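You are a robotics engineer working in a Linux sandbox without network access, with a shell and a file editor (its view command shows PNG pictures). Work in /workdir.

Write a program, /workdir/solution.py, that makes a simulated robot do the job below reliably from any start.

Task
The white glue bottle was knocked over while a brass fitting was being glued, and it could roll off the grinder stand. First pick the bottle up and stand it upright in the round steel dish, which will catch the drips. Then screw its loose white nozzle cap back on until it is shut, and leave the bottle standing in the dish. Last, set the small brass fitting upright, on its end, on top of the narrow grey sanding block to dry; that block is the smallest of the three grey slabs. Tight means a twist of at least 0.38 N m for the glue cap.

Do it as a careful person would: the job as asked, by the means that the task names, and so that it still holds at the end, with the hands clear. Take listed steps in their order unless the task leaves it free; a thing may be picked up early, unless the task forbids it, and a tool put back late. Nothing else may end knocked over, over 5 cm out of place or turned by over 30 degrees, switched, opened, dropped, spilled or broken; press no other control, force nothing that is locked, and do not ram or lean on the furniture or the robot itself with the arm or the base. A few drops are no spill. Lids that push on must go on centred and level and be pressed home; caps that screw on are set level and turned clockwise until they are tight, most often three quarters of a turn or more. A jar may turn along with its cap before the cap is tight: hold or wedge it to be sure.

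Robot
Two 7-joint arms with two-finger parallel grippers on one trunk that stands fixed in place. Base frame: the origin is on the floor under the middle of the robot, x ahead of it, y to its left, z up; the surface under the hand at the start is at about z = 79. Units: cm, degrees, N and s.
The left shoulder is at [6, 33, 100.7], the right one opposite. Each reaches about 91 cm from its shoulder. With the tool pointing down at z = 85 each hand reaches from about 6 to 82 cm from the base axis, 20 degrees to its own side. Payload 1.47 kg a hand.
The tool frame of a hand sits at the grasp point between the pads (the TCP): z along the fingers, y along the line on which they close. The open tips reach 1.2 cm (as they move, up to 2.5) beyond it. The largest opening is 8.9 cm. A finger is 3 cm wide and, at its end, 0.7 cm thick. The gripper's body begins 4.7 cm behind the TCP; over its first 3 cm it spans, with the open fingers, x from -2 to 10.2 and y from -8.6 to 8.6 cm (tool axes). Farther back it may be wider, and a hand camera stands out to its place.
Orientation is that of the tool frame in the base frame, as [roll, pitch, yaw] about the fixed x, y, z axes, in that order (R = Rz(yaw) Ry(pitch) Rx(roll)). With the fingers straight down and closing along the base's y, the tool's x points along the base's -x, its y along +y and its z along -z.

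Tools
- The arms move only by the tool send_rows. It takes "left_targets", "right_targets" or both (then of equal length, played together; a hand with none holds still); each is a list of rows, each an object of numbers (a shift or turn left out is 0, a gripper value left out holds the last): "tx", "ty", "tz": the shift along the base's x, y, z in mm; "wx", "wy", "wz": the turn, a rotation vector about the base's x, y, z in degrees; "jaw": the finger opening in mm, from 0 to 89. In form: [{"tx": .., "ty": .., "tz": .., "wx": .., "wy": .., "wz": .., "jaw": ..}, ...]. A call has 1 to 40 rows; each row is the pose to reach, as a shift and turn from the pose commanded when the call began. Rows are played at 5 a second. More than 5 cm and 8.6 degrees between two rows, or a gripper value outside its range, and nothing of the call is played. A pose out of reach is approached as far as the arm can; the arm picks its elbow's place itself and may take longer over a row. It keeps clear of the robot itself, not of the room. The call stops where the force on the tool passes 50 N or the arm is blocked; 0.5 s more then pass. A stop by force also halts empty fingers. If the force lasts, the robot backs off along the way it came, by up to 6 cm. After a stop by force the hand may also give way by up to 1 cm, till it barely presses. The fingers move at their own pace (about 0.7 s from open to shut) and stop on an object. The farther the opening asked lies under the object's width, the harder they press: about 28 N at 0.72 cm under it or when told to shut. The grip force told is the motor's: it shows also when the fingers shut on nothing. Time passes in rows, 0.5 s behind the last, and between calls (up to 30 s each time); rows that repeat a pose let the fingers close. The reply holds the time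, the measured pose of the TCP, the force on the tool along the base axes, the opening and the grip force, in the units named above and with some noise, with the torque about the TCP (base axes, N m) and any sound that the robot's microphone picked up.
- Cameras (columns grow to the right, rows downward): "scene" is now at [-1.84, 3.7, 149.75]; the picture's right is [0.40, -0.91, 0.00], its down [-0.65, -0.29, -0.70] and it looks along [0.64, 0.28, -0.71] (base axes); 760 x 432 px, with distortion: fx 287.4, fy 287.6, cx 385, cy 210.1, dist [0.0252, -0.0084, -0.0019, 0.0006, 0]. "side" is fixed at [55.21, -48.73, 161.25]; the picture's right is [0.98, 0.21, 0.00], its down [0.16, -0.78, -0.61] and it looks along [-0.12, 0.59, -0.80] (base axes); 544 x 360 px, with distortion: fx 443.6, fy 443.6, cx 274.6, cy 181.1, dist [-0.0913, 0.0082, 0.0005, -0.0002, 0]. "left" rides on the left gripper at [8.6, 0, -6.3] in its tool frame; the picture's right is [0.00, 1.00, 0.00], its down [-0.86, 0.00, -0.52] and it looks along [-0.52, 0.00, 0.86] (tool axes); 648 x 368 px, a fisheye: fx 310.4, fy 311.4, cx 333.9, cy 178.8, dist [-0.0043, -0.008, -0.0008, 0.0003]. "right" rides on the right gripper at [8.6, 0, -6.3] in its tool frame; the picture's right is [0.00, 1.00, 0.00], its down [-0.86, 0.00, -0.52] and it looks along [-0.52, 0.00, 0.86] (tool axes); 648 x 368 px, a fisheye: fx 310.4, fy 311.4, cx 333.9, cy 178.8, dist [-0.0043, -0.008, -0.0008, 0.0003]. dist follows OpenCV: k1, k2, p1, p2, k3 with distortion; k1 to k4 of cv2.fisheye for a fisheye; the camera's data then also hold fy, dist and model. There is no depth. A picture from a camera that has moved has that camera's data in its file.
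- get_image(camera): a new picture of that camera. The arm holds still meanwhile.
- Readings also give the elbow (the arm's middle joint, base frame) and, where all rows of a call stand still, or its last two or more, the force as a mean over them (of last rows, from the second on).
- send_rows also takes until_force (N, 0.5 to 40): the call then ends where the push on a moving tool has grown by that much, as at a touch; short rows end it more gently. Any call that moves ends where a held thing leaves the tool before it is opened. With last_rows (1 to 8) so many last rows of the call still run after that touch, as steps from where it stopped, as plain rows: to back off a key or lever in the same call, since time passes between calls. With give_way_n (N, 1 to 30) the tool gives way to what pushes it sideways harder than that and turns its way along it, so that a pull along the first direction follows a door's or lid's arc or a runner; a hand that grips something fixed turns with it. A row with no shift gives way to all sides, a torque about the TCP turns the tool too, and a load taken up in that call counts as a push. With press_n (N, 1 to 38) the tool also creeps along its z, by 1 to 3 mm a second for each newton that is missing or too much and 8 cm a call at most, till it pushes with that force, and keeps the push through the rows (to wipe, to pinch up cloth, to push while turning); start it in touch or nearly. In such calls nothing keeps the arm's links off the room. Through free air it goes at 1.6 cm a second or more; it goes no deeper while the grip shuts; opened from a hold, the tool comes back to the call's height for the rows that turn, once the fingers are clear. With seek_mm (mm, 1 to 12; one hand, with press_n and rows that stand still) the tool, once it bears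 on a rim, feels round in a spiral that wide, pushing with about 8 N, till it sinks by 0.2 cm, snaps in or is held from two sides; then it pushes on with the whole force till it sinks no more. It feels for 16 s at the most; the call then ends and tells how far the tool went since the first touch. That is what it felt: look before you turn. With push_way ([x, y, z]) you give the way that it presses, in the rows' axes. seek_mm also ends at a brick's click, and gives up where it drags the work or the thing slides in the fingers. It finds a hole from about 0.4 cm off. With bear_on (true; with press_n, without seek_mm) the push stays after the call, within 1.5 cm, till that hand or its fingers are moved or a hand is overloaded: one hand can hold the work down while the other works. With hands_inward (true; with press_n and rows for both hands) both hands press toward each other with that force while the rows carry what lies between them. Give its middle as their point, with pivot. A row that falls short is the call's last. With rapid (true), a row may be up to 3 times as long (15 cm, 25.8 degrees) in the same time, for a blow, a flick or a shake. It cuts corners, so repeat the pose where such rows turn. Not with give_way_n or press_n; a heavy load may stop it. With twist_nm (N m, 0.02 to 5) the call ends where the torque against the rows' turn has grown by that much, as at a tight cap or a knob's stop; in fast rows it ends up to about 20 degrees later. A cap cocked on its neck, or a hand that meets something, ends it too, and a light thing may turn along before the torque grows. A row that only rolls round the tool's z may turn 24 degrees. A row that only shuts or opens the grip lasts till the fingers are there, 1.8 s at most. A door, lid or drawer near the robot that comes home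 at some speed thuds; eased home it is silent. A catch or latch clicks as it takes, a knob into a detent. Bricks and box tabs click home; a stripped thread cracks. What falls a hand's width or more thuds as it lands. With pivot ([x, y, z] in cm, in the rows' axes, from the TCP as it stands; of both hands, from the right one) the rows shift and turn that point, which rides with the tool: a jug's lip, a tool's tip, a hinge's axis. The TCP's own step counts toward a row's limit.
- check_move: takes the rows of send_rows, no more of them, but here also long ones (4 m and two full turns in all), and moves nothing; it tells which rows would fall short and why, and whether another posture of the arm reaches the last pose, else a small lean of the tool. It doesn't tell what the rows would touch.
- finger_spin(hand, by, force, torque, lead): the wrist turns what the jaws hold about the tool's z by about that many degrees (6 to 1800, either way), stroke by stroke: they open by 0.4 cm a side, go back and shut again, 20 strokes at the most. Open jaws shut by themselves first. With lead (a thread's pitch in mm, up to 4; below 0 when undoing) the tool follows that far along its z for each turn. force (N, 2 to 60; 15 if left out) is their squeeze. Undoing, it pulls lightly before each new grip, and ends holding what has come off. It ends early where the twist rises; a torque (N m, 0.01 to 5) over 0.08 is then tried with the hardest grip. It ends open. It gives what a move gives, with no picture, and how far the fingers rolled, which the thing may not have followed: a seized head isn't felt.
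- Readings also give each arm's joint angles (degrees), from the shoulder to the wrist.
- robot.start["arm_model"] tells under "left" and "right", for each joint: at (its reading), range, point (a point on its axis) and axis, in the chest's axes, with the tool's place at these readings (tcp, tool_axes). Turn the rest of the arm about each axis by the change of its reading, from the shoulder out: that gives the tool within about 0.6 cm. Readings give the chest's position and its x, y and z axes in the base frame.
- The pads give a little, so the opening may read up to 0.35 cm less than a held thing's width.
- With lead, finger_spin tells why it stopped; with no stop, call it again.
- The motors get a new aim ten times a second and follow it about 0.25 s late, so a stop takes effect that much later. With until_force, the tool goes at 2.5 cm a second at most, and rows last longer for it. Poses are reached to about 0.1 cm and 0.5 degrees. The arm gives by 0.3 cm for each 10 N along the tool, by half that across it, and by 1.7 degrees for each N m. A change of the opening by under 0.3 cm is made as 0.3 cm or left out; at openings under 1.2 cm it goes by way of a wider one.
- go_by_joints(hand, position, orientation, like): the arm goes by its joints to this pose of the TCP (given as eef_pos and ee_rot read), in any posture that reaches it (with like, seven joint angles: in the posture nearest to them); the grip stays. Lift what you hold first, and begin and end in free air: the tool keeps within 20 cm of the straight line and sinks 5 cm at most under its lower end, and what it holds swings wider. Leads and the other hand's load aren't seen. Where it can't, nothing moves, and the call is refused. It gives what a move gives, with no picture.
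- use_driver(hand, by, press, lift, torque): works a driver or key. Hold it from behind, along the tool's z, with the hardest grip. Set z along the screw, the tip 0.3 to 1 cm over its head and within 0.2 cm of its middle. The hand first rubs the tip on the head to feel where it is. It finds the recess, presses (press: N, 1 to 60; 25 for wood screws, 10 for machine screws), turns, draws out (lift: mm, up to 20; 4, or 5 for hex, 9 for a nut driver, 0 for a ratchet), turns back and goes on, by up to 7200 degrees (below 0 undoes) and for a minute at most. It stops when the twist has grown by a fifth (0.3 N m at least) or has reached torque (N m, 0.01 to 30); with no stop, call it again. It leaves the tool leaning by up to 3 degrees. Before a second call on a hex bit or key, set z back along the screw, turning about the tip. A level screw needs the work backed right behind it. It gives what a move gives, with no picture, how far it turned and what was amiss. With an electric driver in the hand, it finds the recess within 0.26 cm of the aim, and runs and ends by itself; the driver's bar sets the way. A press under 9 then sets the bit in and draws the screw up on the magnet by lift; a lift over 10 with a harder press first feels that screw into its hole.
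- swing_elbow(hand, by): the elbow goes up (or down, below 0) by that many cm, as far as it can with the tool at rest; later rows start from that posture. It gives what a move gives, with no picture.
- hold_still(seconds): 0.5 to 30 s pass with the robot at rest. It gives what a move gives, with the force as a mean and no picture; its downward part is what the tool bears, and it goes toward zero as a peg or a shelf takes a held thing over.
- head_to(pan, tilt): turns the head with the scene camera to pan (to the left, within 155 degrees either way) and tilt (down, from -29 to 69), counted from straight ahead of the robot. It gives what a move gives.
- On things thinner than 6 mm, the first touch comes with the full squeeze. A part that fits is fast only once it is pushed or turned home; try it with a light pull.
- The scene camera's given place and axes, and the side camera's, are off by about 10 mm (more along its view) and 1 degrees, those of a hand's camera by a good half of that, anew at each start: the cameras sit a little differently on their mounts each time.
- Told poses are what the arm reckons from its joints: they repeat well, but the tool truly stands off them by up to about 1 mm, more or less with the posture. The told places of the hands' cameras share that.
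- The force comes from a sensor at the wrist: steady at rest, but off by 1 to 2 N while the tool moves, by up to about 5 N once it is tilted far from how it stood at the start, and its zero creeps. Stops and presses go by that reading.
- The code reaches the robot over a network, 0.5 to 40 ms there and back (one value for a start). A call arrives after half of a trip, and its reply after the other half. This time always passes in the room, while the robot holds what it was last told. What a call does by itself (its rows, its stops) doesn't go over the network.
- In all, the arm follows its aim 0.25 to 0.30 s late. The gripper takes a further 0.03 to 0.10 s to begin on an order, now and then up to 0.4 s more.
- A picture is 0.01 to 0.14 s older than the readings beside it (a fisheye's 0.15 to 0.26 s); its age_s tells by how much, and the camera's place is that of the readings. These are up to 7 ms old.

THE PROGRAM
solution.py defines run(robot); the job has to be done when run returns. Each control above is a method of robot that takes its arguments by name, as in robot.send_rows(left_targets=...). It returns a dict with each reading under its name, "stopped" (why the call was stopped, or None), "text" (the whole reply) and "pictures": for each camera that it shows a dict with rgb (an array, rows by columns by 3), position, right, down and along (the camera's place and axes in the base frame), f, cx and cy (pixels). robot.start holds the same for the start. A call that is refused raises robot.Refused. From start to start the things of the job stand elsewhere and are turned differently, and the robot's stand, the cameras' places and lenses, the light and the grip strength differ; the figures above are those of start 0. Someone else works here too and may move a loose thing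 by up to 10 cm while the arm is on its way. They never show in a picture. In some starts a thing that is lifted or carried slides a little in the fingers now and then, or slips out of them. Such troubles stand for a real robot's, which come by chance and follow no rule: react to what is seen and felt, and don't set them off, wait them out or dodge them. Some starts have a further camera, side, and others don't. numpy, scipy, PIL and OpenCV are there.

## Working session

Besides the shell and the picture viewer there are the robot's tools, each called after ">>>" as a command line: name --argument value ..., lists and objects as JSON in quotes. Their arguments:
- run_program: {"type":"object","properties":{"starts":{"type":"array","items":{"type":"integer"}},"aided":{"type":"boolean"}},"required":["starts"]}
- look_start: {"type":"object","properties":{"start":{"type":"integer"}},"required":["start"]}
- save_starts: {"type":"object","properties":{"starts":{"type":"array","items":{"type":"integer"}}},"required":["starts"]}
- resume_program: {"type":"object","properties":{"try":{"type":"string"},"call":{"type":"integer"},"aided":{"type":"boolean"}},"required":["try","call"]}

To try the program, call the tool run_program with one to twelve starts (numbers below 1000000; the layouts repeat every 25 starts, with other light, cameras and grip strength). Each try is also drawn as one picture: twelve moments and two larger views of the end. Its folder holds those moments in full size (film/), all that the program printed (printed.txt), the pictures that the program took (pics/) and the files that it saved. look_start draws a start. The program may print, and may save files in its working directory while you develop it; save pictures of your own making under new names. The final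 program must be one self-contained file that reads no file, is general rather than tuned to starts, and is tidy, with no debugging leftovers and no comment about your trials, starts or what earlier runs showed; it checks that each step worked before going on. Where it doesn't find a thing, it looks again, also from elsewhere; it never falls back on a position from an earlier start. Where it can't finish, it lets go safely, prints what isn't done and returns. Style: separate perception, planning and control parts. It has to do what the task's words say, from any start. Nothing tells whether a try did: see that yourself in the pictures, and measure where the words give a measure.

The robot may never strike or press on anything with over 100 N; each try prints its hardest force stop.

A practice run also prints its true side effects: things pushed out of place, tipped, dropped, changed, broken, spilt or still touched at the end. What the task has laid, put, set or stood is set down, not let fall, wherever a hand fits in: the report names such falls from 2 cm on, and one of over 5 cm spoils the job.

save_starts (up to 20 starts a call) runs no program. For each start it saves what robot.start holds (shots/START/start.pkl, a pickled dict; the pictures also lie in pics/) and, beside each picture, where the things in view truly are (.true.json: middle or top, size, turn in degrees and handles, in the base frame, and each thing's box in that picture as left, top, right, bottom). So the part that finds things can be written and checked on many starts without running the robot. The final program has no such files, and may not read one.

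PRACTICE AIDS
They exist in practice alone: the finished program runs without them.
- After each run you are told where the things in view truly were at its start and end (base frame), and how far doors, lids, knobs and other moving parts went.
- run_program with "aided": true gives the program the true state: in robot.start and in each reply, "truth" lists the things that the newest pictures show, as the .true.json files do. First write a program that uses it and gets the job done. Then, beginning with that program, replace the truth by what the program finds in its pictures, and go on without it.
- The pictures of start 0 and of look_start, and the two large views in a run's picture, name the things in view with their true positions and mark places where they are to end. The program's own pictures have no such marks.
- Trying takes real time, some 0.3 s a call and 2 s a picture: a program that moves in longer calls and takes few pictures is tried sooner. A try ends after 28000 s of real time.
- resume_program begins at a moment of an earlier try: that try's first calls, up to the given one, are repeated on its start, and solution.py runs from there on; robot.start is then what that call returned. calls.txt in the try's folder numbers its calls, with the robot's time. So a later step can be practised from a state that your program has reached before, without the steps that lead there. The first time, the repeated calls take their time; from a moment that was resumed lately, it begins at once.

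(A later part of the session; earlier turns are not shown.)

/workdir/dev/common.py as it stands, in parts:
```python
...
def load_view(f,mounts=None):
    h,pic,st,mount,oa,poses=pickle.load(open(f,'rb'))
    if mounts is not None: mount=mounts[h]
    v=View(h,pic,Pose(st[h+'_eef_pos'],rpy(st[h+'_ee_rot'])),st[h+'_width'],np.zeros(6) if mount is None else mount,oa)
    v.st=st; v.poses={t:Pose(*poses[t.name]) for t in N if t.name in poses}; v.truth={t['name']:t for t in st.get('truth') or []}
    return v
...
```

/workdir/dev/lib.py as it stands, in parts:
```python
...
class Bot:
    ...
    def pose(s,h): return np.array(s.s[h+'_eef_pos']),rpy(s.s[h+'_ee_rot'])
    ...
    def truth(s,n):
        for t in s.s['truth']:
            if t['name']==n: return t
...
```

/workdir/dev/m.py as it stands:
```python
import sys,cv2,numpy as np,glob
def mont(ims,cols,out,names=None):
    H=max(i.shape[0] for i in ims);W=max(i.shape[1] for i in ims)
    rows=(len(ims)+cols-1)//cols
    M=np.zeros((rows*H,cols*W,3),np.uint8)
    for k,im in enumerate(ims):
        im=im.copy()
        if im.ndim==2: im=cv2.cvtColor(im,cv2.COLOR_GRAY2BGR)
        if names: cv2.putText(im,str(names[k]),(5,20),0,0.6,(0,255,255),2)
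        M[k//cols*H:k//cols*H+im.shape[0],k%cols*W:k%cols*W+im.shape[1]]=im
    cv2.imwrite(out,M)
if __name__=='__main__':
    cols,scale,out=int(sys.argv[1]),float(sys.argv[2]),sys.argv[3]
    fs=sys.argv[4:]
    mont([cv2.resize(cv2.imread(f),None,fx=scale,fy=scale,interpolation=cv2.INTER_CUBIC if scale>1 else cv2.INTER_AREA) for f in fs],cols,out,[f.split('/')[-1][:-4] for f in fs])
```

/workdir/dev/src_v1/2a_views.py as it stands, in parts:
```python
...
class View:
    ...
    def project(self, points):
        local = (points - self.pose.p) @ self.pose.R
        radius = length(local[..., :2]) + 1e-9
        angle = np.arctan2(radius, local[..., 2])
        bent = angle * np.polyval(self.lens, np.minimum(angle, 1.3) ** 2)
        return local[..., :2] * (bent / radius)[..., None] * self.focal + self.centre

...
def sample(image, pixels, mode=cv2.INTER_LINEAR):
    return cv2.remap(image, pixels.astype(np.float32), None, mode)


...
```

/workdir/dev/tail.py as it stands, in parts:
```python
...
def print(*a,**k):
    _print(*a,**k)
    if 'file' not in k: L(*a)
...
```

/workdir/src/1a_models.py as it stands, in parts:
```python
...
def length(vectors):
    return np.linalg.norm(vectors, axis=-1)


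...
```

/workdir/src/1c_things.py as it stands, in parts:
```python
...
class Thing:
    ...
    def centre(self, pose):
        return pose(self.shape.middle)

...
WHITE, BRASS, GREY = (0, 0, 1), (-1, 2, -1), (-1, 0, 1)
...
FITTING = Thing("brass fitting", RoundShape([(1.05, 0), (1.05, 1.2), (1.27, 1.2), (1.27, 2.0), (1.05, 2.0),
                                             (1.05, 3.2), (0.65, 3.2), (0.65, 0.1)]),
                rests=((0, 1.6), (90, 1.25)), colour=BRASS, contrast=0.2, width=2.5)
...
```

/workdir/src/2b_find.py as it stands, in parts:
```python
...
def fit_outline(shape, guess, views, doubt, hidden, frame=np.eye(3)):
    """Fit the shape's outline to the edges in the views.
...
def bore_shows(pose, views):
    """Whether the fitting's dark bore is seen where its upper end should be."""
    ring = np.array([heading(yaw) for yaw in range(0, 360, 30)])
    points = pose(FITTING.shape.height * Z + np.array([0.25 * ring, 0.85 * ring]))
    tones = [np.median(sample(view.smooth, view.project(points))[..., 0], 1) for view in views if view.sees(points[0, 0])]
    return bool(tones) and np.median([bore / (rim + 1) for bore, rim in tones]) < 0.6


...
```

```bash
cd /workdir && cat src/4_control* ; cat dev/tail.py; cat dev/common.py; cat build.sh
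```

```text
# ======================================================================================
# Control: the robot's calls and readings
# ======================================================================================

class Rig:
    """The robot with its latest readings, and what its hands hold."""

    ROWS_PER_CALL = 26
    SQUEEZE = 1.15

    def __init__(self, robot):
        self.robot, self.readings = robot, dict(robot.start)
        self.grips = dict.fromkeys(SIDE)

    def call(self, control, **arguments):
        """Use a control; gives the reason why it stopped early, or None."""
        try:
            reply = getattr(self.robot, control)(**arguments)
        except self.robot.Refused as refusal:
            raise Setback(f"the robot refused {control}: {refusal}") from refusal
        self.readings.update(reply)
        return reply.get("stopped")

    def tool(self, hand):
        axes = Rotation.from_euler("xyz", self.readings[f"{hand}_ee_rot"], degrees=True).as_matrix()
        return Pose(self.readings[f"{hand}_eef_pos"], axes)

    def opening(self, hand):
        return self.readings[f"{hand}_width"]

    def stance(self, hand):
        joints = np.array(self.readings[f"{hand}_joint angles"])
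        return Stance(hand, self.tool(hand), self.opening(hand), self.grips[hand], joints)

    def picture(self, hand):
        self.call("hold_still", seconds=0.5)
        self.check_grips()
        self.call("get_image", camera=hand)
        return self.readings["pictures"][hand]

    def lift_force(self, hand):
        """The upward force on the tool at rest."""
        self.call("hold_still", seconds=0.6)
        return self.readings.get(f"{hand}_mean force", self.readings[f"{hand}_ft_force"])[2]

    def twist(self, hand):
        """The torque on the tool about the vertical."""
        return self.readings[f"{hand}_moment"][2]

    def check_grips(self):
        for hand, grip in self.grips.items():
            if grip and abs(self.opening(hand) - grip.thing.width) > self.SQUEEZE / 2:
                self.grips[hand] = None
                raise Setback(f"the {grip.thing.name} is not in the {hand} hand")

    def rows(self, hand, tools):
        start = self.tool(hand)
        steps = [np.r_[10 * (tool.p - start.p), rotation_vector(tool.R @ start.R.T)] for tool in tools]
        return {f"{hand}_targets": [dict(zip(("tx", "ty", "tz", "wx", "wy", "wz"), step.tolist())) for step in steps]}

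    def follow(self, hand, tools, **options):
        """Send the hand through the tool poses; gives the reason why it stopped early, or None."""
        for first in range(0, len(tools), self.ROWS_PER_CALL):
            if first and not self.is_at(hand, tools[first - 1]):
                return "it fell short"
            stopped = self.call("send_rows", **self.rows(hand, tools[first:first + self.ROWS_PER_CALL]), **options)
            self.check_grips()
            if stopped:
                return stopped
        return None

    def is_at(self, hand, goal):
        tool = self.tool(hand)
        return length(tool.p - goal.p) < 1.0 and length(rotation_vector(tool.R @ goal.R.T)) < 2.0

    def move(self, hand, tools, **options):
        """Like `follow`, for a move that has to get to its end."""
        stopped = self.follow(hand, tools, **options)
        if stopped or not self.is_at(hand, tools[-1]):
            raise Setback(f"the {hand} hand did not get through its move: {stopped or 'it fell short'}")

    def slide_to(self, hand, goal, step=2.5, **options):
        self.move(hand, straight(self.tool(hand), goal, step), **options)

    def lower_to_touch(self, hand, depth, force):
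        """Go down slowly; tells whether something was met within `depth`."""
        tool = self.tool(hand)
        return bool(self.follow(hand, straight(tool, tool.shifted(-depth * Z), step=0.12), until_force=force))

    def turn(self, hand, about, angle, step, **options):
        """Turn clockwise about the vertical through a point; gives the reason for an early stop, or None."""
        tool, count = self.tool(hand), int(np.ceil(abs(angle) / step))
        return self.follow(hand, [tool.turned(-angle * (k + 1) / count * Z, about) for k in range(count)], **options)

    def take_posture(self, stance):
        """Go to a stance nearby by the joints; tells whether the robot agreed to."""
        angles = Rotation.from_matrix(stance.tool.R).as_euler("xyz", degrees=True)
        try:
            stopped = self.call("go_by_joints", hand=stance.hand, position=stance.tool.p.tolist(),
                                orientation=angles.tolist(), like=stance.joints.tolist())
        except Setback:
            return False
        self.check_grips()
        if stopped:
            raise Setback(f"the {stance.hand} hand did not get through its move: {stopped}")
        return True

    def set_opening(self, hand, opening):
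        self.grips[hand] = None
        if abs(self.opening(hand) - opening) > 0.2:
            self.call("send_rows", **{f"{hand}_targets": [{"jaw": 10 * opening}]})

    def grip(self, hand, thing, pose):
        """Shut the fingers on the thing at `pose`; they draw it to their middle."""
        self.set_opening(hand, thing.width - self.SQUEEZE)
        held = self.tool(hand).inverse() @ pose
        held = held.turned(swing(held.axis, held.axis * [1, 0, 1]), thing.centre(held))
        self.grips[hand] = Grip(thing, held.shifted(-held.p[1] * Y))
        self.check_grips()




# ---- dev hooks ----
import pickle as _pk, time as _tm, traceback as _tb
np.set_printoptions(precision=2, suppress=True, linewidth=200)
_N={BOTTLE:'wood glue bottle',CAP:'glue cap',FITTING:'brass fitting',DISH:'steel parts dish',BLOCK:'grey sanding block'}
_J=[None]; _log=open('log.txt','w'); _n=[0]
def L(*a): print(f"{_J[0].rig.readings['t']:.0f}s c{_n[0]}",*a,file=_log,flush=True)
def _truth(th):
    for t in _J[0].rig.readings.get('truth') or []:
        if t['name']==_N[th]: return t
def _err(th,pose):
    t=_truth(th)
    if not t: return f"at {th.centre(pose)} tilt {pose.tilt:.0f}"
    return f"err {th.centre(pose)-t['centre']} tilt {pose.tilt:.1f}/{t['tilt']} true {t['centre']}"
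def _wrap(cls,name,after):
    f=getattr(cls,name)
    def g(*a,**k):
        t=_tm.time(); r=f(*a,**k); after(r,_tm.time()-t,*a,**k); return r
    setattr(cls,name,g)
def _call(r,dt,rig,control,**k):
    _n[0]+=1
    if r: L('stop',r[:13],r[r.find(':')+2:][:28],[ (h,rig.readings[h+'_eef_pos'],rig.readings[h+'_ft_force']) for h in SIDE if h+'_targets' in k])
_wrap(Rig,'call',_call)
_merits=[]
_bo=best_of
def best_of(s,least=0.5):
    s=list(s); _merits[:]=sorted([round(float(x.merit),2) for x in s])[::-1][:3]; return _bo(s,least)
def _c(t):
    sw=swing(-Z,t.axis); return f"{t.p.round(1)} yaw{bearing((rotation(-sw)@t.R@TOOL_DOWN)[:,0]):.0f} lean{length(sw)*-np.sign(t.R[2,0]):.0f}"
def _look(v,dt,job,hand):
    r=job.rig.readings; st={k:x for k,x in r.items() if k not in('pictures','text')}
    _pk.dump((hand,r['pictures'][hand],st,job.mounts.get(hand),v.other_arm,{t.name:(p.p,p.R) for t,p in job.scene.poses.items()}),open(f'v{_n[0]:03d}.pkl','wb'))
_wrap(Job,'look',_look)
def _sv(r,dt,s,v):
    L(f'survey {dt:.0f}s',*[f"{t.name[-4:]} {t.centre(p).round(1)} {p.tilt:.0f}" for t,p in s.poses.items()])
    _pk.dump(({k.name:(p.p,p.R) for k,p in s.poses.items()},s.relief),open('scene.pkl','wb'))
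    _pk.dump((_J[0].mounts,{k.name:(p.p,p.R) for k,p in s.poses.items()},s.relief),open(f'scene{_n[0]:03d}.pkl','wb'))
_wrap(Scene,'survey',_sv)
_wrap(Scene,'find_again',lambda r,dt,s,th,v:L('find',th.name,v.hand,r,_merits,_err(th,s.poses[th])))
def _mg(r,dt,j,h,v):
    g=j.rig.grips[h]; L('grip',g.thing.name,_merits,g.pose.p,g.pose.axis,j.rig.opening(h),j.rig.readings[h+'_finger_force'],_err(g.thing,j.rig.tool(h)@g.pose))
_wrap(Job,'measure_grip',_mg)
def _tr(r,dt,j,g):
    q=j.rig.stance(g.hand).joints
    if not r or np.abs(q-g.joints).max()>6 or j.scene.poses and np.abs(g.joints-REST_JOINTS).max()>1 and j.rig.opening(g.hand)>1:
        L(f'travel {g.hand} {_c(g.tool)} {dt:.0f}s',r,q.round().astype(int),'off',round(np.abs(q-g.joints).max()))
_wrap(Job,'travel',_tr)
_rc=Rig.call
def _call2(rig,control,**k):
    try: return _rc(rig,control,**k)
    except Setback as e: L(e); raise
Rig.call=_call2
_wrap(Scene,'is_still_there',lambda r,dt,s,th,v:L('still',th.name,r,_merits,_err(th,s.poses[th])))
def _state(j):
    _pk.dump(dict(mounts=j.mounts,poses={k.name:(p.p,p.R) for k,p in j.scene.poses.items()},relief=j.scene.relief,tight=j.cap_is_tight,
                  readings={k:x for k,x in j.rig.readings.items() if k!='pictures'}),open(f'state{_n[0]:03d}.pkl','wb'))
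def _step(name):
    f=getattr(Job,name)
    def g(j): _state(j); L('STEP',name); return f(j)
    setattr(Job,name,g)
for _x in ('stand_bottle','close_bottle','stand_fitting'): _step(_x)
def _aim(r,dt,j,h,first):
    t=_truth(BOTTLE); L('aim',_merits,(r@j.rig.grips[h].pose).p,t and t['centre'])
_wrap(Job,'aim_cap',_aim)
_wrap(Job,'thread_holds',lambda r,dt,j,h,f:L('holds',r,f,j.rig.readings.get(h+'_mean force')))
_wrap(Job,'grip_cap_anew',lambda r,dt,j,h,f:L('regrip',j.rig.tool(h).p,j.rig.readings[h+'_ft_force'],j.rig.opening(h)))
_tw=[]
_wrap(Rig,'twist',lambda r,dt,rig,h:_tw.append(r))
_wrap(Job,'screw_home',lambda r,dt,*a:L('twists',np.array(_tw[-14:])))
_print=print
def print(*a,**k):
    _print(*a,**k)
    if 'file' not in k: L(*a)
def run(robot):
    t=_tm.time(); Job.ATTEMPTS=ATTEMPTS
    if RESUME:
        st=_pk.load(open(f'/workdir/runs/{RESUME[0]}/state{int(RESUME[1]):03d}.pkl','rb')); _n[0]=int(RESUME[1])
        class R:
            start={**st['readings'],**robot.start}
            start.update({k:st['readings'][k] for k in('arm_model',)})
            def __getattr__(s,k): return getattr(robot,k)
        j=_J[0]=Job(R()); j.mounts=st['mounts']; j.cap_is_tight=st['tight']
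        j.scene.set_relief(st['relief']+0.3); j.scene.poses={t:Pose(*st['poses'][t.name]) for t in _N if t.name in st['poses']}
        def once(shift): del j.survey
        j.survey=once; j.clear_the_bench=lambda:None
    else: _J[0]=Job(robot)
    try: _J[0].run()
    except Exception: L(_tb.format_exc()); raise
    L('end, real',round(_tm.time()-t))
import sys,glob,pickle,time,os,json
sys.path.insert(0,'/workdir/dev')
from m import mont
exec(''.join(open(f).read() for f in sorted(glob.glob('/workdir/src/*.py'))))
np.set_printoptions(precision=2,suppress=True,linewidth=200)
def rpy(a): return Rotation.from_euler('xyz',a,degrees=True).as_matrix()
def survey(run,cal=True):
    S=pickle.load(open(f'/workdir/runs/{run}/survey.pkl','rb')); V=[]; T={}
    for h,pic,st in S:
        V.append(View(h,pic,Pose(st[h+'_eef_pos'],rpy(st[h+'_ee_rot'])),st[h+'_width'],np.zeros(6),np.array([[0,0,0,1.]])))
        T.update({t['name']:t for t in st['truth']})
    f=f'/workdir/runs/{run}/cal.pkl'
    if not os.path.exists(f):
        t=time.time(); M={h:calibrate([v for v in V if v.hand==h]) for h in SIDE}; t1=time.time()
        H=measure_relief(V); print(run,M,t1-t,time.time()-t1); pickle.dump((M,H),open(f,'wb'))
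    M,H=pickle.load(open(f,'rb'))
    for v in V: v.remount(M[v.hand])
    return V,H,T
def hm(H,k=3):
    im=cv2.applyColorMap(np.clip((np.nan_to_num(H)-78)*7,0,255).astype(np.uint8),cv2.COLORMAP_TURBO); im[np.isnan(H)]=0
    return cv2.resize(im[::-1,::-1],None,fx=k,fy=k,interpolation=0)
RUNS=['011_start19','011_start8','011_start2','011_start21']
N={BOTTLE:'wood glue bottle',CAP:'glue cap',FITTING:'brass fitting',DISH:'steel parts dish',BLOCK:'grey sanding block'}
def overlay(s,P,v,size=300,zoom=1.25):
    c=P(s.middle); u=v.project(c); half=int(310*zoom*max(s.radius,s.height/2)/length(v.pose.p-c))+4; k=size/(2*half)
    M=np.array([[k,0,size/2-k*u[0]],[0,k,size/2-k*u[1]]]); src=v.rgb[...,::-1].copy(); src[...,0][v.clear==0]=150
    im=cv2.warpAffine(src,M,(size,size),flags=cv2.INTER_CUBIC)
    p,d=s.outline(P.inverse()(v.pose.p),0.1*s.radius+0.1)
    for q in v.project(P(p)): cv2.circle(im,tuple(np.rint(M@[*q,1]).astype(int).tolist()),1,(0,0,255),-1)
    return im
def desc(st):
    sw=swing(-Z,st.tool.axis); c=np.r_[0,0,0,sw[:2],bearing((rotation(-sw)@st.tool.R@TOOL_DOWN)[:,0])]; return f"{st.hand[0]} p{st.tool.p.round(1)} yaw{c[5]:.0f} lean{np.hypot(c[3],c[4])*-np.sign(st.tool.R[2,0]):.0f} q{st.joints.round().astype(int)}"
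def planner(r):
    st=pickle.load(open(f'runs/{r}/survey.pkl','rb'))[0][2]; arms={h:Arm(st,h) for h in SIDE}
    P,H=pickle.load(open(f'runs/{r}/scene.pkl','rb')); S=Scene(); S.set_relief(H+0.3); S.poses={t:Pose(*P[t.name]) for t in N}
    return Planner(arms,S),S
def load_view(f,mounts=None):
    h,pic,st,mount,oa,poses=pickle.load(open(f,'rb'))
    if mounts is not None: mount=mounts[h]
    v=View(h,pic,Pose(st[h+'_eef_pos'],rpy(st[h+'_ee_rot'])),st[h+'_width'],np.zeros(6) if mount is None else mount,oa)
    v.st=st; v.poses={t:Pose(*poses[t.name]) for t in N if t.name in poses}; v.truth={t['name']:t for t in st.get('truth') or []}
    return v
def run_survey(run,c):
    """views of the survey that ended at call c, cached relief"""
    d=f'/workdir/runs/{run}/'; M,P,H=pickle.load(open(d+f'scene{c:03d}.pkl','rb'))
    prev=max([0]+[int(f[-7:-4]) for f in glob.glob(d+'scene???.pkl') if int(f[-7:-4])<c])
    fs=[f for f in sorted(glob.glob(d+'v???.pkl')) if prev<int(f[-7:-4])<=c]
    V=[load_view(f,M) for f in fs]; V=[v for v in V if v.st[v.hand+'_width']<1]
    f=d+f'relief{c:03d}.pkl'
    if not os.path.exists(f): pickle.dump(measure_relief(V),open(f,'wb'))
    T={}
    for v in V: T.update(v.truth)
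    return V,pickle.load(open(f,'rb')),T
class _Robot:
    class Refused(Exception): pass
def job_at(run,c):
    st=pickle.load(open(f'/workdir/runs/{run}/state{c:03d}.pkl','rb')); r=_Robot(); r.start=st['readings']; j=Job(r); j.mounts=st['mounts']
    j.scene.set_relief(st['relief']+0.3); j.scene.poses={t:Pose(*st['poses'][t.name]) for t in N if t.name in st['poses']}
    return j
def worst(pl,A,ignore=()):
    d=pl.scene.distance(A[...,:3],ignore)-A[...,3]; i=np.unravel_index(d.argmin(),d.shape); return f"{d.min():.1f} index{[int(k) for k in i]} at{A[i]}"
def draw(pl,stances,k=7):
    """top view of relief, things and arms"""
    S=pl.scene; im=cv2.resize(hm(S.relief+0.3,1),None,fx=k/2,fy=k/2,interpolation=0); im=np.pad(im,((0,25*k),(0,0),(0,0)))
    px=lambda p:(int((BENCH.xy[-1,-1][1]-p[1])*k),int((BENCH.xy[-1,-1][0]-p[0])*k))
    for t,p in S.poses.items():
        for q in p(t.shape.surface): cv2.circle(im,px(q),1,(255,255,255),-1)
    for st in stances:
        for s in sorted(pl.spheres(st).tolist(),key=lambda s:s[2]):
            c=cv2.applyColorMap(np.uint8([[np.clip((s[2]-s[3]-78)*7,0,255)]]),cv2.COLORMAP_TURBO)[0,0].tolist(); cv2.circle(im,px(s),int(s[3]*k),c,1)
    return im[15*k:,10*k:-10*k]
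#!/bin/sh
# build.sh [dev ATTEMPTS [RUN CALL]]: concatenates src/*.py (plus dev hooks) into solution.py
cd /workdir; cat src/*.py > solution.py
if [ "$1" = dev ]; then cat dev/tail.py >> solution.py; echo "ATTEMPTS=${2:-2}; RESUME='$3 $4'.split()" >> solution.py; fi
python3 -m py_compile solution.py
```

```bash
cd /workdir && cat src/5_job*
```

```text
# ======================================================================================
# The job: steps that each check their result, and what to do when one fails
# ======================================================================================

class Job:
    ATTEMPTS = 7
    TIGHT, TIGHT_ENOUGH = 0.50, 0.41   # N m: the twist aimed at, and the least that is accepted
    LOOK_GAP = 5.0                     # the cap is this far over the neck when both are looked at

    def __init__(self, robot):
        self.rig = Rig(robot)
        self.scene = Scene()
        self.planner = Planner({hand: Arm(robot.start, hand) for hand in SIDE}, self.scene)
        self.mounts = {}
        self.taken_at = {}             # for a hand that carries something: its stance where it took it
        self.cap_is_tight = False

    # ---- getting about ----

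    def note_held_things(self):
        for hand, grip in self.rig.grips.items():
            if grip:
                self.scene.poses[grip.thing] = self.rig.tool(hand) @ grip.pose

    def other_arm(self, hand):
        """The arm that `hand` has to keep clear of."""
        self.note_held_things()
        return self.planner.spheres(self.rig.stance(OTHER[hand]))

    def travel(self, goal):
        """Bring an arm into the planned stance if there is a clear way; tells whether there was."""
        for margin in (3.0, 2.3, 1.6):
            now = self.rig.stance(goal.hand)
            corners = self.planner.way(now, goal.joints, self.other_arm(goal.hand), margin)
            if corners is not None:
                hops = [self.planner.at_joints(now, joints)
                        for a, b in zip(corners, corners[1:]) for joints in between(a, b, 25.0)]
                if all(map(self.rig.take_posture, hops[:-1] + [goal])):
                    return True
        return False

    def travel_to_any(self, goals):
        for goal in itertools.islice(filter(None, goals), 4):
            if self.travel(goal):
                return goal
        raise NoWay("there is no clear way for the hand")

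    def parks(self, hand):
        now = self.rig.stance(hand)
        return np.abs(now.joints - REST_JOINTS).max() < 10 or self.travel(self.planner.at_joints(now, REST_JOINTS))

    def make_room(self, hand):
        """Park the other hand unless it holds something; this one may have to get out of its way first."""
        other = OTHER[hand]
        if not (self.rig.grips[other] or self.parks(other) or self.parks(hand) and self.parks(other)):
            raise NoWay(f"there is no clear way back for the {other} hand")

    # ---- looking ----

    def look(self, hand):
        picture = self.rig.picture(hand)
        mount = self.mounts.get(hand, np.zeros(6))
        return View(hand, picture, self.rig.tool(hand), self.rig.opening(hand), mount, self.other_arm(hand))

    def survey(self, shift):
        """Look over the bench with both hands, and find the things and the obstacles."""
        views = []
        for hand in SIDE:
            self.make_room(hand)
            self.rig.set_opening(hand, 0)
            stances = [Stance(hand, tool, 0, None, self.planner.posture(hand, tool)) for tool in survey_poses(hand, shift)]
            own = [self.look(hand) for stance in stances if stance.joints is not None and self.travel(stance)]
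            if hand not in self.mounts:
                self.mounts[hand] = calibrate(own)
            views += own
        self.scene.survey(views)

    def need(self, *things):
        for thing in things:
            if thing not in self.scene.poses:
                raise Setback(f"the {thing.name} was not found")

    def seek(self, thing, hand, along_with=()):
        """Look for the thing from several sides with this hand's camera; gives the view that showed it."""
        used = []
        for _ in range(3):
            lookouts = self.planner.lookouts(self.rig.stance(hand), (thing, *along_with), self.other_arm(hand), used)
            used.append(self.travel_to_any(lookouts))
            view = self.look(hand)
            if self.scene.find_again(thing, view):
                return view
        raise Setback(f"the {thing.name} is not seen near its last place")

    def check_place_of(self, thing, hand):
        if not self.scene.find_again(thing, self.look(hand)):
            self.seek(thing, hand)

    def measure_grip(self, hand, views):
        """See how the held thing sits in the fingers; it may have slid."""
        grip, tool = self.rig.grips[hand], self.rig.tool(hand)
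        pose = best_of(fit_held(grip.thing, tool, grip.pose, views, self.scene.hider(grip.thing)), least=0.4)
        if pose:
            self.rig.grips[hand] = Grip(grip.thing, pose)

    # ---- taking and setting down ----

    def hover_before(self, grasps):
        """Bring an open hand before the first of the planned grasps to which there is a way; gives that one."""
        for grasp in grasps[:4]:
            self.make_room(grasp.hand)
            self.rig.set_opening(grasp.hand, grasp.opening)
            hover = self.planner.onward(grasp, drawn_back(grasp.tool))
            if hover and self.travel(hover):
                return grasp
        raise NoWay("there is no clear way to a grip")

    def take(self, thing, plan):
        """Grip the thing in a stance from `plan`. It is looked at from close by,
        and again between the open fingers, since someone may move it. Gives the hand."""
        for _ in range(5):
            planned_for, grasp = self.scene.poses[thing], self.hover_before(plan())
            hand = grasp.hand
            if not self.scene.find_again(thing, self.look(hand)):
                self.seek(thing, hand)
            elif thing.is_near(planned_for, self.scene.poses[thing]):
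                tool = moved_along(grasp.tool, thing, planned_for, self.scene.poses[thing])
                self.rig.slide_to(hand, drawn_back(tool))
                blocked = self.rig.follow(hand, straight(drawn_back(tool), tool, step=0.5), until_force=8)
                if not blocked and self.scene.is_still_there(thing, self.look(hand)):
                    self.rig.grip(hand, thing, self.scene.poses[thing])
                    return hand
                self.rig.slide_to(hand, drawn_back(tool), step=1.0)
                self.check_place_of(thing, hand)
        raise Setback(f"the {thing.name} could not be gripped")

    def pick_up(self, thing, plan):
        hand = self.take(thing, plan)
        self.taken_at[hand] = self.rig.stance(hand)
        self.rig.slide_to(hand, self.rig.tool(hand).shifted(5 * Z), step=0.6)
        return hand

    def let_go(self, hand):
        """Open the fingers and draw the hand out."""
        self.taken_at.pop(hand, None)
        self.note_held_things()
        self.rig.set_opening(hand, min(FULL_OPENING, self.rig.opening(hand) + 1.2))
        self.rig.follow(hand, straight(self.rig.tool(hand), drawn_back(self.rig.tool(hand)), step=1.0))

    def lower_onto(self, hand, goal):
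        """Bring the held thing straight down to the goal until its support bears it."""
        self.rig.slide_to(hand, Pose([*goal.p[:2], self.rig.tool(hand).p[2]], goal.R))
        self.rig.slide_to(hand, goal.shifted(2 * Z), step=0.5, until_force=6)
        if not self.rig.lower_to_touch(hand, 4.0, force=3.5):
            raise Setback(f"the {self.rig.grips[hand].thing.name} met nothing to stand on")

    def stand_on(self, hand, support, spots, rise, inspect):
        """Stand the held thing on the support. `spots` lists the places on it; `inspect` takes a last
        look at support and grip while the thing hangs `rise` over its place."""
        thing = self.rig.grips[hand].thing
        for _ in range(4):
            self.make_room(hand)
            placings = self.planner.placings(hand, self.rig.grips[hand], spots(self.scene), support)
            above = (self.planner.onward(stance, stance.tool.shifted(rise * Z)) for _, stance in placings)
            planned = self.travel_to_any(above).tool.shifted(-rise * Z)
            before, spot = self.scene.poses[support].p, (planned @ self.rig.grips[hand].pose).p
            inspect()
            grip, spot = self.rig.grips[hand], spot + self.scene.poses[support].p - before
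            standing = upright_at(planned @ grip.pose, spot)
            goal = grip.tool_for(standing)
            in_place = length(self.rig.tool(hand).p - planned.p - rise * Z) < 1
            if in_place and length(goal.p - planned.p) < 1.2 and length(rotation_vector(goal.R @ planned.R.T)) < 6:
                self.lower_onto(hand, goal)
                self.let_go(hand)
                self.scene.poses[thing] = standing
                return
        raise Setback(f"the {thing.name} could not be lined up with the {support.name}")

    # ---- first: the bottle into the dish ----

    def stand_bottle(self):
        self.need(BOTTLE, DISH)
        hand = self.pick_up(BOTTLE, lambda: self.planner.carries(BOTTLE, dish_spots(self.scene), DISH))

        def inspect():
            self.rig.set_opening(OTHER[hand], FULL_OPENING)
            views = []
            with suppress(NoWay):
                views.append(self.seek(DISH, OTHER[hand], along_with=(BOTTLE,)))
            self.measure_grip(hand, views + [self.look(hand)])

        self.stand_on(hand, DISH, dish_spots, 5.0, inspect)
        self.make_room(hand)
        self.seek(BOTTLE, hand, along_with=(DISH,))
        self.check_place_of(DISH, hand)
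        if not self.scene.bottle_stands_in_dish():
            raise Setback("the glue bottle does not stand in the dish")

    # ---- second: the cap onto the bottle ----

    def aim_cap(self, hand, first):
        """Look at the held cap and the neck with the same camera; gives the tool pose that joins them."""
        self.rig.slide_to(hand, first.shifted(self.LOOK_GAP * Z))
        view = self.look(hand)
        self.measure_grip(hand, [view])
        bottle = best_of([fit_outline(BOTTLE.shape, upright_at(self.scene.poses[BOTTLE], self.scene.poses[BOTTLE].p),
                                      [view], (0.3, 0.3, 0.05, 0.3, 0.3, 0), self.scene.hider(BOTTLE))], least=0.3)
        neck = (bottle or self.scene.poses[BOTTLE])(BOTTLE.shape.height * Z)
        grip = self.rig.grips[hand]
        return grip.tool_for(upright_at(first @ grip.pose, neck))

    def held_cap(self, hand):
        return self.rig.tool(hand) @ self.rig.grips[hand].pose

    def thread_holds(self, hand, free_force):
        """Pull lightly at the cap. If it holds, the hand goes back; else the cap has come up with it."""
        tool = self.rig.tool(hand)
        self.rig.slide_to(hand, tool.shifted(0.6 * Z), step=0.1)
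        holds = self.rig.lift_force(hand) < free_force - 2.5
        if holds:
            self.rig.slide_to(hand, self.rig.tool(hand).shifted(-0.45 * Z), step=0.15)
        return holds

    def start_thread(self, hand, first):
        """Set the cap on the neck and give it a first turn; if the thread doesn't take, try a little aside."""
        offsets = [np.zeros(3)] + [0.27 * heading(yaw) for yaw in (0, 180, 120, 300, 60, 240)]
        for offset in offsets + [1.8 * offset for offset in offsets]:
            goal = self.aim_cap(hand, first).shifted(offset)
            self.rig.slide_to(hand, goal.shifted(1.3 * Z), step=1.0)
            free_force = self.rig.lift_force(hand)
            if self.rig.lower_to_touch(hand, 2.2, force=5):
                self.rig.turn(hand, self.held_cap(hand).p, STROKE, step=8, press_n=5, twist_nm=0.25)
                if self.thread_holds(hand, free_force):
                    return
            self.rig.slide_to(hand, self.rig.tool(hand).shifted(2 * Z))
        raise Setback("the cap's thread did not take")

    def grip_cap_anew(self, hand, first):
        """Open, turn the wrist back and grip again, centred on the cap. Gives the torque reading at no load."""
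        cap = upright_at(self.held_cap(hand), self.held_cap(hand).p)
        self.rig.set_opening(hand, opening_for(CAP, 1.0))
        self.rig.slide_to(hand, grasp_pose(CAP, cap, CAP_GRIP_HEIGHT, bearing(-first.R[:, 0]), 0))
        no_load = self.rig.twist(hand)
        self.rig.grip(hand, CAP, cap)
        return no_load

    def screw_home(self, hand, first):
        """Run the cap down until it binds, then tighten it in small steps while reading the twist."""
        for _ in range(12):
            self.grip_cap_anew(hand, first)
            if self.rig.turn(hand, self.held_cap(hand).p, STROKE, step=6, twist_nm=0.18):
                break
        else:
            raise Setback("the cap turns without getting tight")
        no_load, greatest = self.grip_cap_anew(hand, first), 0.0
        for _ in range(int(STROKE / 2.5)):
            self.rig.turn(hand, self.held_cap(hand).p, 2.5, step=2.5)
            twist = self.rig.twist(hand) - no_load
            greatest = max(greatest, twist)
            if twist > self.TIGHT or greatest > max(self.TIGHT_ENOUGH, twist) + 0.05:   # or the fingers slip
                break
        print(f"cap tightened to {greatest:.2f} N m")
        if greatest < self.TIGHT_ENOUGH:
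            raise Setback("the cap is not tight")

    def close_bottle(self):
        self.need(CAP)
        plans = self.planner.screwings()
        if not plans:
            raise Setback("there is no room for both hands at the bottle")
        turning, holding = plans[0]
        turner, holder, planned_for = turning.hand, holding.hand, self.scene.poses[BOTTLE]

        def as_planned(stance):
            if length(self.scene.poses[BOTTLE].p - planned_for.p) > 1.5:
                raise Setback("the glue bottle has moved")
            return [replace(stance, tool=moved_along(stance.tool, BOTTLE, planned_for, self.scene.poses[BOTTLE]))]

        threaded = False
        if self.scene.cap_is_on_neck():
            self.take(BOTTLE, lambda: as_planned(holding))
            self.take(CAP, lambda: as_planned(turning))
            threaded = self.thread_holds(turner, self.rig.lift_force(turner))
        else:
            self.pick_up(CAP, lambda: self.planner.grasps_before(turning, CAP))
            self.travel_to_any([self.planner.onward(turning, turning.tool.shifted(self.LOOK_GAP * Z))])
            self.take(BOTTLE, lambda: as_planned(holding))
        if not threaded:
            self.start_thread(turner, turning.tool)
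        self.taken_at.pop(turner, None)
        self.screw_home(turner, turning.tool)
        self.let_go(turner)
        self.let_go(holder)
        for thing in (BOTTLE, CAP):
            self.check_place_of(thing, turner)
        self.cap_is_tight = self.scene.bottle_stands_in_dish() and self.scene.cap_is_on_neck()
        if not self.cap_is_tight:
            raise Setback("the shut bottle is not seen standing in the dish")

    # ---- last: the fitting onto the block ----

    def stand_fitting(self):
        self.need(FITTING, BLOCK)
        hand = self.pick_up(FITTING, lambda: self.planner.carries(FITTING, block_spots(self.scene), BLOCK))

        def inspect():
            view = self.look(hand)
            self.measure_grip(hand, [view])
            if not self.scene.find_again(BLOCK, view):
                self.seek(BLOCK, hand)

        self.stand_on(hand, BLOCK, block_spots, 4.0, inspect)
        self.check_place_of(FITTING, hand)
        if not self.scene.fitting_stands_on_block():
            raise Setback("the brass fitting does not stand on the block")

    # ---- the whole ----

    def left_to_do(self):
        steps = ((self.scene.bottle_stands_in_dish(), "stand the glue bottle in the dish", self.stand_bottle),
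                 (self.cap_is_tight, "screw the cap on", self.close_bottle),
                 (self.scene.fitting_stands_on_block(), "stand the brass fitting on the block", self.stand_fitting))
        return [(name, step) for done, name, step in steps if not done]

    def put_back(self, hand):
        """Set the carried thing down where it was taken, or failing that on whatever is under it."""
        try:
            taken = self.taken_at[hand]
            self.travel_to_any([self.planner.onward(taken, taken.tool.shifted(4 * Z))])
            self.lower_onto(hand, taken.tool)
        except Setback:
            if self.rig.grips[hand]:
                tool = self.rig.tool(hand)
                self.rig.follow(hand, straight(tool, Pose([*tool.p[:2], TABLE_Z], tool.R), step=0.5), until_force=4)

    def withdraw(self):
        """Let go of everything safely and park both hands; one that carries something goes last."""
        for hand in sorted(SIDE, key=lambda each: each in self.taken_at):
            try:
                if self.rig.grips[hand] and hand in self.taken_at:
                    self.put_back(hand)
                stance = self.rig.stance(hand)
                if stance.grip or self.planner.hand_clearance(stance, [stance.tool])[0] < 1.5:
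                    self.let_go(hand)
                self.parks(hand)
            except Setback as setback:
                print(f"while drawing back: {setback}")
        with suppress(Setback):
            for hand in SIDE:
                self.parks(hand)

    def run(self):
        for attempt in range(self.ATTEMPTS):
            try:
                if not attempt:
                    self.clear_the_bench()
                self.survey(shift=np.array([-1.5, 3.0 * (-1) ** attempt, 0]) * min(attempt, 1))
                while self.left_to_do():
                    name, step = self.left_to_do()[0]
                    step()
                    print(f"done: {name}")
            except Setback as setback:
                print(f"setback: {setback}")
            self.withdraw()
            if not self.left_to_do():
                return
        print("not done: " + "; ".join(name for name, _ in self.left_to_do()))

    def clear_the_bench(self):
        """Before anything is known, draw both hands up and toward the trunk."""
        for hand in SIDE:
            tool = self.rig.tool(hand)
            self.rig.slide_to(hand, Pose([min(tool.p[0], 33), tool.p[1], max(tool.p[2], 108)], tool.R))


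def run(robot):
    Job(robot).run()
```

```bash
cd /workdir && nproc && free -g | head -2 && ls runs | tr '\n' ' ' && cat dev/logs.sh && cat /tmp/t.py && cat > /tmp/ta.py <<'E'
exec(open('/workdir/dev/common.py').read())
nohide=lambda v,p:np.zeros(len(p),bool)
for run in sorted(glob.glob('/workdir/runs/01[456]*')):
    for f in sorted(glob.glob(run+'/v???.pkl')):
        v=load_view(f)
        t=v.truth.get('brass fitting')
        if not t or FITTING not in v.poses or v.st[v.hand+'_width']<4: continue
        P=v.poses[FITTING]; d=length(v.pose.p-FITTING.centre(P))
        if d>22: continue
        s=fit_outline(FITTING.shape,P,[v],(0.5,0.5,0.03,0,0,0),nohide)
        tones=np.log(v.smooth+8)@np.array(BRASS,np.float32)
        pts=P(FITTING.shape.surface); ins=np.median(sample(tones,v.project(pts)[None]))-np.median(tones[v.clear>0])
        print(run[-11:],f[-8:-4],f'd{d:.0f} off{length(FITTING.centre(P)-t["centre"]):.1f} merit{s.merit:.2f} bore{bore_shows(s.pose,[v])} brass{ins:.2f} err{length(FITTING.centre(s.pose)-t["centre"]):.2f}')
E
python3 /tmp/ta.py
```

```text
2
               total        used        free      shared  buff/cache   available
Mem:               3           0           3           0           0           3
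003_start0 004_start0 005_start0 006_start0 007_start0 008_start0 009_start9 010_start0 011_start19 011_start2 011_start21 011_start8 012_start0 013_start0 014_start0 015_start19 015_start2 015_start21 015_start5 016_start19 016_start24 016_start8 016_start9 #!/bin/sh
# logs.sh N [full]: brief logs of the last N runs
cd /workdir; for d in $(ls -d runs/*/ | sort | tail -$1); do echo "== $d"
if [ "$2" = full ]; then cut -c1-170 $d/log.txt; else grep -E 'setback|False|while|refused|tighten|twists|aim|holds|grip |not done|end,|Error|survey' $d/log.txt | grep -v regrip | sed -E 's/ true \[[^]]*\]//' | cut -c1-150; fi; done
exec(open('/workdir/dev/common.py').read())
_bo=best_of
def best_of(s,least=0.5):
    s=list(s); print('   ',sorted([round(float(x.merit),2) for x in s])[::-1][:4],end=''); return _bo(s,least)
ims=[]
data=[run_survey('012_start0',c) for c in (72,222)]+[survey(r) for r in RUNS]
for V,H,T in data:
    measure_relief=lambda v:H.copy()
    S=Scene(); t=time.time(); S.survey(V); print(f' {time.time()-t:.0f}s')
    print(*[f"{t.name[-4:]} {t.centre(p)-T[N[t]]['centre']}" for t,p in S.poses.items()])
    ims.append(hm(S.relief+0.3,2))

/014_start0 v089 d20 off0.1 merit0.00 boreFalse brass-0.10 err0.09
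/014_start0 v093 d21 off0.1 merit0.00 boreFalse brass-0.09 err0.09
/014_start0 v106 d13 off0.1 merit0.00 boreFalse brass-0.01 err0.09
/014_start0 v127 d18 off0.1 merit0.00 boreFalse brass-0.15 err0.09
/014_start0 v141 d9 off0.1 merit0.00 boreFalse brass-0.08 err0.09
/014_start0 v145 d9 off0.1 merit0.00 boreFalse brass-0.06 err0.09
/014_start0 v197 d17 off0.1 merit0.66 boreTrue brass0.33 err0.04
/014_start0 v201 d12 off0.0 merit0.67 boreTrue brass0.24 err0.06
/014_start0 v289 d17 off0.1 merit0.67 boreTrue brass0.32 err0.09
/014_start0 v293 d12 off0.1 merit0.67 boreTrue brass0.24 err0.07
015_start19 v088 d20 off0.1 merit0.00 boreFalse brass-0.09 err0.07
015_start19 v189 d20 off0.1 merit0.00 boreFalse brass-0.09 err0.10
015_start19 v287 d21 off0.1 merit0.00 boreFalse brass-0.09 err0.07
/015_start2 v089 d20 off0.1 merit0.00 boreFalse brass-0.06 err0.08
/015_start2 v103 d10 off0.1 merit0.00 boreFalse brass0.00 err0.08
/015_start2 v120 d21 off0.1 merit0.00 boreFalse brass-0.09 err0.08
/015_start2 v124 d15 off0.1 merit0.00 boreFalse brass-0.12 err0.08
/015_start2 v135 d19 off0.1 merit0.52 boreFalse brass0.18 err0.49
/015_start2 v139 d14 off0.1 merit0.00 boreFalse brass0.01 err0.08
/015_start2 v190 d21 off0.1 merit0.73 boreTrue brass0.35 err0.08
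/015_start2 v194 d12 off0.1 merit0.72 boreTrue brass0.34 err0.08
/015_start2 v209 d21 off0.5 merit0.83 boreTrue brass0.36 err0.44
015_start21 v088 d20 off0.1 merit0.00 boreFalse brass-0.10 err0.07
015_start21 v101 d14 off0.1 merit0.00 boreFalse brass-0.03 err0.07
015_start21 v139 d21 off0.1 merit0.66 boreFalse brass0.10 err0.03
015_start21 v212 d17 off0.1 merit0.76 boreTrue brass0.33 err0.03
015_start21 v216 d12 off0.0 merit0.63 boreTrue brass0.26 err0.04
/015_start5 v088 d20 off0.1 merit0.00 boreFalse brass-0.04 err0.07
/015_start5 v102 d11 off0.1 merit0.00 boreFalse brass0.04 err0.07
/015_start5 v211 d12 off0.1 merit0.00 boreFalse brass-0.07 err0.09
/015_start5 v215 d8 off0.1 merit0.00 boreFalse brass-0.00 err0.09
/015_start5 v264 d17 off0.1 merit0.72 boreTrue brass0.32 err0.10
/015_start5 v268 d12 off6.4 merit0.21 boreFalse brass-0.01 err7.50
/015_start5 v271 d17 off6.4 merit0.03 boreFalse brass0.06 err6.27
/015_start5 v277 d20 off0.1 merit0.79 boreTrue brass0.35 err0.06
/015_start5 v281 d11 off0.1 merit0.67 boreTrue brass0.32 err0.11
016_start19 v085 d20 off0.1 merit0.00 boreFalse brass-0.09 err0.09
016_start19 v118 d20 off0.1 merit0.00 boreFalse brass-0.11 err0.09
016_start19 v122 d14 off0.1 merit0.00 boreFalse brass-0.12 err0.09
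016_start19 v132 d15 off0.1 merit0.00 boreFalse brass-0.12 err0.09
016_start19 v136 d21 off0.1 merit0.00 boreFalse brass-0.05 err0.09
016_start19 v184 d18 off0.1 merit0.78 boreTrue brass0.33 err0.08
016_start19 v188 d13 off0.1 merit0.69 boreTrue brass0.30 err0.03
016_start24 v085 d19 off0.1 merit0.00 boreFalse brass-0.09 err0.06
016_start24 v099 d11 off0.1 merit0.00 boreFalse brass-0.00 err0.06
016_start24 v120 d20 off0.1 merit0.00 boreFalse brass-0.12 err0.06
016_start24 v124 d13 off0.1 merit0.00 boreFalse brass-0.15 err0.06
016_start24 v140 d16 off0.1 merit0.67 boreTrue brass0.38 err0.09
016_start24 v188 d17 off0.1 merit0.71 boreTrue brass0.31 err0.06
016_start24 v192 d11 off0.1 merit0.42 boreFalse brass0.28 err1.76
016_start24 v195 d17 off0.1 merit0.71 boreTrue brass0.32 err0.06
016_start24 v198 d17 off0.1 merit0.74 boreTrue brass0.34 err0.06
016_start24 v202 d11 off0.1 merit0.44 boreFalse brass0.27 err1.60
016_start24 v205 d17 off0.1 merit0.67 boreTrue brass0.32 err0.06
016_start24 v208 d17 off0.1 merit0.71 boreTrue brass0.33 err0.07
016_start24 v212 d11 off0.1 merit0.42 boreFalse brass0.28 err1.83
016_start24 v215 d17 off0.1 merit0.67 boreTrue brass0.33 err0.05
016_start24 v218 d17 off0.1 merit0.68 boreTrue brass0.33 err0.06
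016_start24 v222 d11 off0.1 merit0.43 boreFalse brass0.29 err1.79
016_start24 v225 d17 off0.1 merit0.71 boreTrue brass0.33 err0.06
016_start24 v228 d17 off0.1 merit0.73 boreTrue brass0.33 err0.06
016_start24 v232 d11 off0.1 merit0.41 boreFalse brass0.29 err1.80
016_start24 v235 d17 off0.1 merit0.70 boreTrue brass0.33 err0.07
016_start24 v315 d17 off0.1 merit0.70 boreTrue brass0.32 err0.06
016_start24 v319 d11 off0.1 merit0.40 boreFalse brass0.29 err1.74
016_start24 v322 d17 off0.1 merit0.67 boreTrue brass0.33 err0.05
016_start24 v325 d17 off0.1 merit0.67 boreTrue brass0.33 err0.05
016_start24 v329 d11 off0.0 merit0.47 boreFalse brass0.30 err1.48
016_start24 v332 d17 off0.0 merit0.70 boreTrue brass0.33 err0.07
016_start24 v335 d17 off0.1 merit0.68 boreTrue brass0.33 err0.07
016_start24 v339 d11 off0.1 merit0.42 boreFalse brass0.30 err1.52
016_start24 v342 d17 off0.1 merit0.73 boreTrue brass0.32 err0.06
016_start24 v345 d17 off0.1 merit0.70 boreTrue brass0.32 err0.06
016_start24 v349 d11 off0.1 merit0.43 boreFalse brass0.28 err1.52
016_start24 v352 d17 off0.1 merit0.69 boreTrue brass0.32 err0.06
016_start24 v355 d17 off0.1 merit0.72 boreTrue brass0.34 err0.06
016_start24 v359 d11 off0.1 merit0.45 boreFalse brass0.28 err1.57
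016_start24 v362 d17 off0.1 merit0.72 boreTrue brass0.32 err0.05
016_start24 v441 d17 off0.1 merit0.68 boreTrue brass0.33 err0.06
016_start24 v445 d11 off0.1 merit0.42 boreFalse brass0.28 err1.79
016_start24 v448 d17 off0.1 merit0.73 boreTrue brass0.34 err0.06
016_start24 v451 d17 off0.1 merit0.70 boreTrue brass0.33 err0.07
016_start24 v455 d11 off0.1 merit0.45 boreFalse brass0.29 err1.53
016_start24 v458 d17 off0.1 merit0.70 boreTrue brass0.33 err0.06
016_start24 v461 d17 off0.1 merit0.72 boreTrue brass0.33 err0.06
016_start24 v465 d11 off0.1 merit0.48 boreFalse brass0.28 err1.52
016_start24 v468 d17 off0.1 merit0.70 boreTrue brass0.34 err0.06
016_start24 v471 d17 off0.1 merit0.69 boreTrue brass0.33 err0.06
016_start24 v475 d11 off0.1 merit0.40 boreFalse brass0.28 err1.76
016_start24 v478 d17 off0.1 merit0.69 boreTrue brass0.33 err0.05
016_start24 v481 d17 off0.0 merit0.69 boreTrue brass0.34 err0.05
016_start24 v485 d11 off0.0 merit0.42 boreFalse brass0.27 err1.53
016_start24 v488 d17 off0.0 merit0.71 boreTrue brass0.34 err0.07
/016_start8 v084 d21 off0.2 merit0.00 boreFalse brass-0.09 err0.17
/016_start8 v098 d13 off0.2 merit0.00 boreFalse brass-0.02 err0.17
/016_start8 v118 d19 off0.2 merit0.00 boreFalse brass-0.04 err0.17
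/016_start8 v122 d13 off0.2 merit0.00 boreFalse brass-0.07 err0.17
/016_start8 v134 d11 off0.2 merit0.00 boreFalse brass-0.08 err0.17
/016_start8 v138 d8 off0.2 merit0.00 boreFalse brass-0.03 err0.17
/016_start8 v185 d18 off0.2 merit0.73 boreTrue brass0.31 err0.09
/016_start8 v189 d12 off0.1 merit0.64 boreTrue brass0.28 err0.08
/016_start9 v083 d21 off0.1 merit0.00 boreFalse brass-0.06 err0.07
/016_start9 v096 d13 off0.1 merit0.00 boreFalse brass-0.00 err0.07
/016_start9 v121 d20 off0.1 merit0.00 boreFalse brass-0.04 err0.07
/016_start9 v125 d13 off0.1 merit0.00 boreFalse brass-0.08 err0.07
/016_start9 v334 d14 off0.0 merit0.00 boreFalse brass-0.05 err0.04
/016_start9 v338 d10 off0.0 merit0.00 boreFalse brass-0.01 err0.04
/016_start9 v388 d19 off0.0 merit0.70 boreTrue brass0.34 err0.03
/016_start9 v392 d13 off0.0 merit0.39 boreFalse brass0.31 err1.62
/016_start9 v395 d19 off0.0 merit0.70 boreTrue brass0.34 err0.05
/016_start9 v398 d19 off0.1 merit0.71 boreTrue brass0.33 err0.04
/016_start9 v402 d13 off0.0 merit0.41 boreFalse brass0.29 err1.60
/016_start9 v405 d19 off0.0 merit0.69 boreTrue brass0.33 err0.03
/016_start9 v408 d18 off0.0 merit0.70 boreTrue brass0.33 err0.05
/016_start9 v412 d13 off0.0 merit0.42 boreFalse brass0.30 err1.73
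/016_start9 v415 d19 off0.0 merit0.70 boreTrue brass0.33 err0.04
/016_start9 v418 d19 off0.0 merit0.68 boreTrue brass0.33 err0.06
/016_start9 v422 d12 off0.1 merit0.42 boreFalse brass0.29 err1.41
/016_start9 v425 d19 off0.1 merit0.70 boreTrue brass0.33 err0.06
/016_start9 v428 d19 off0.1 merit0.70 boreTrue brass0.33 err0.06
/016_start9 v432 d13 off0.1 merit0.35 boreFalse brass0.30 err1.67
/016_start9 v435 d19 off0.1 merit0.69 boreTrue brass0.32 err0.07
```

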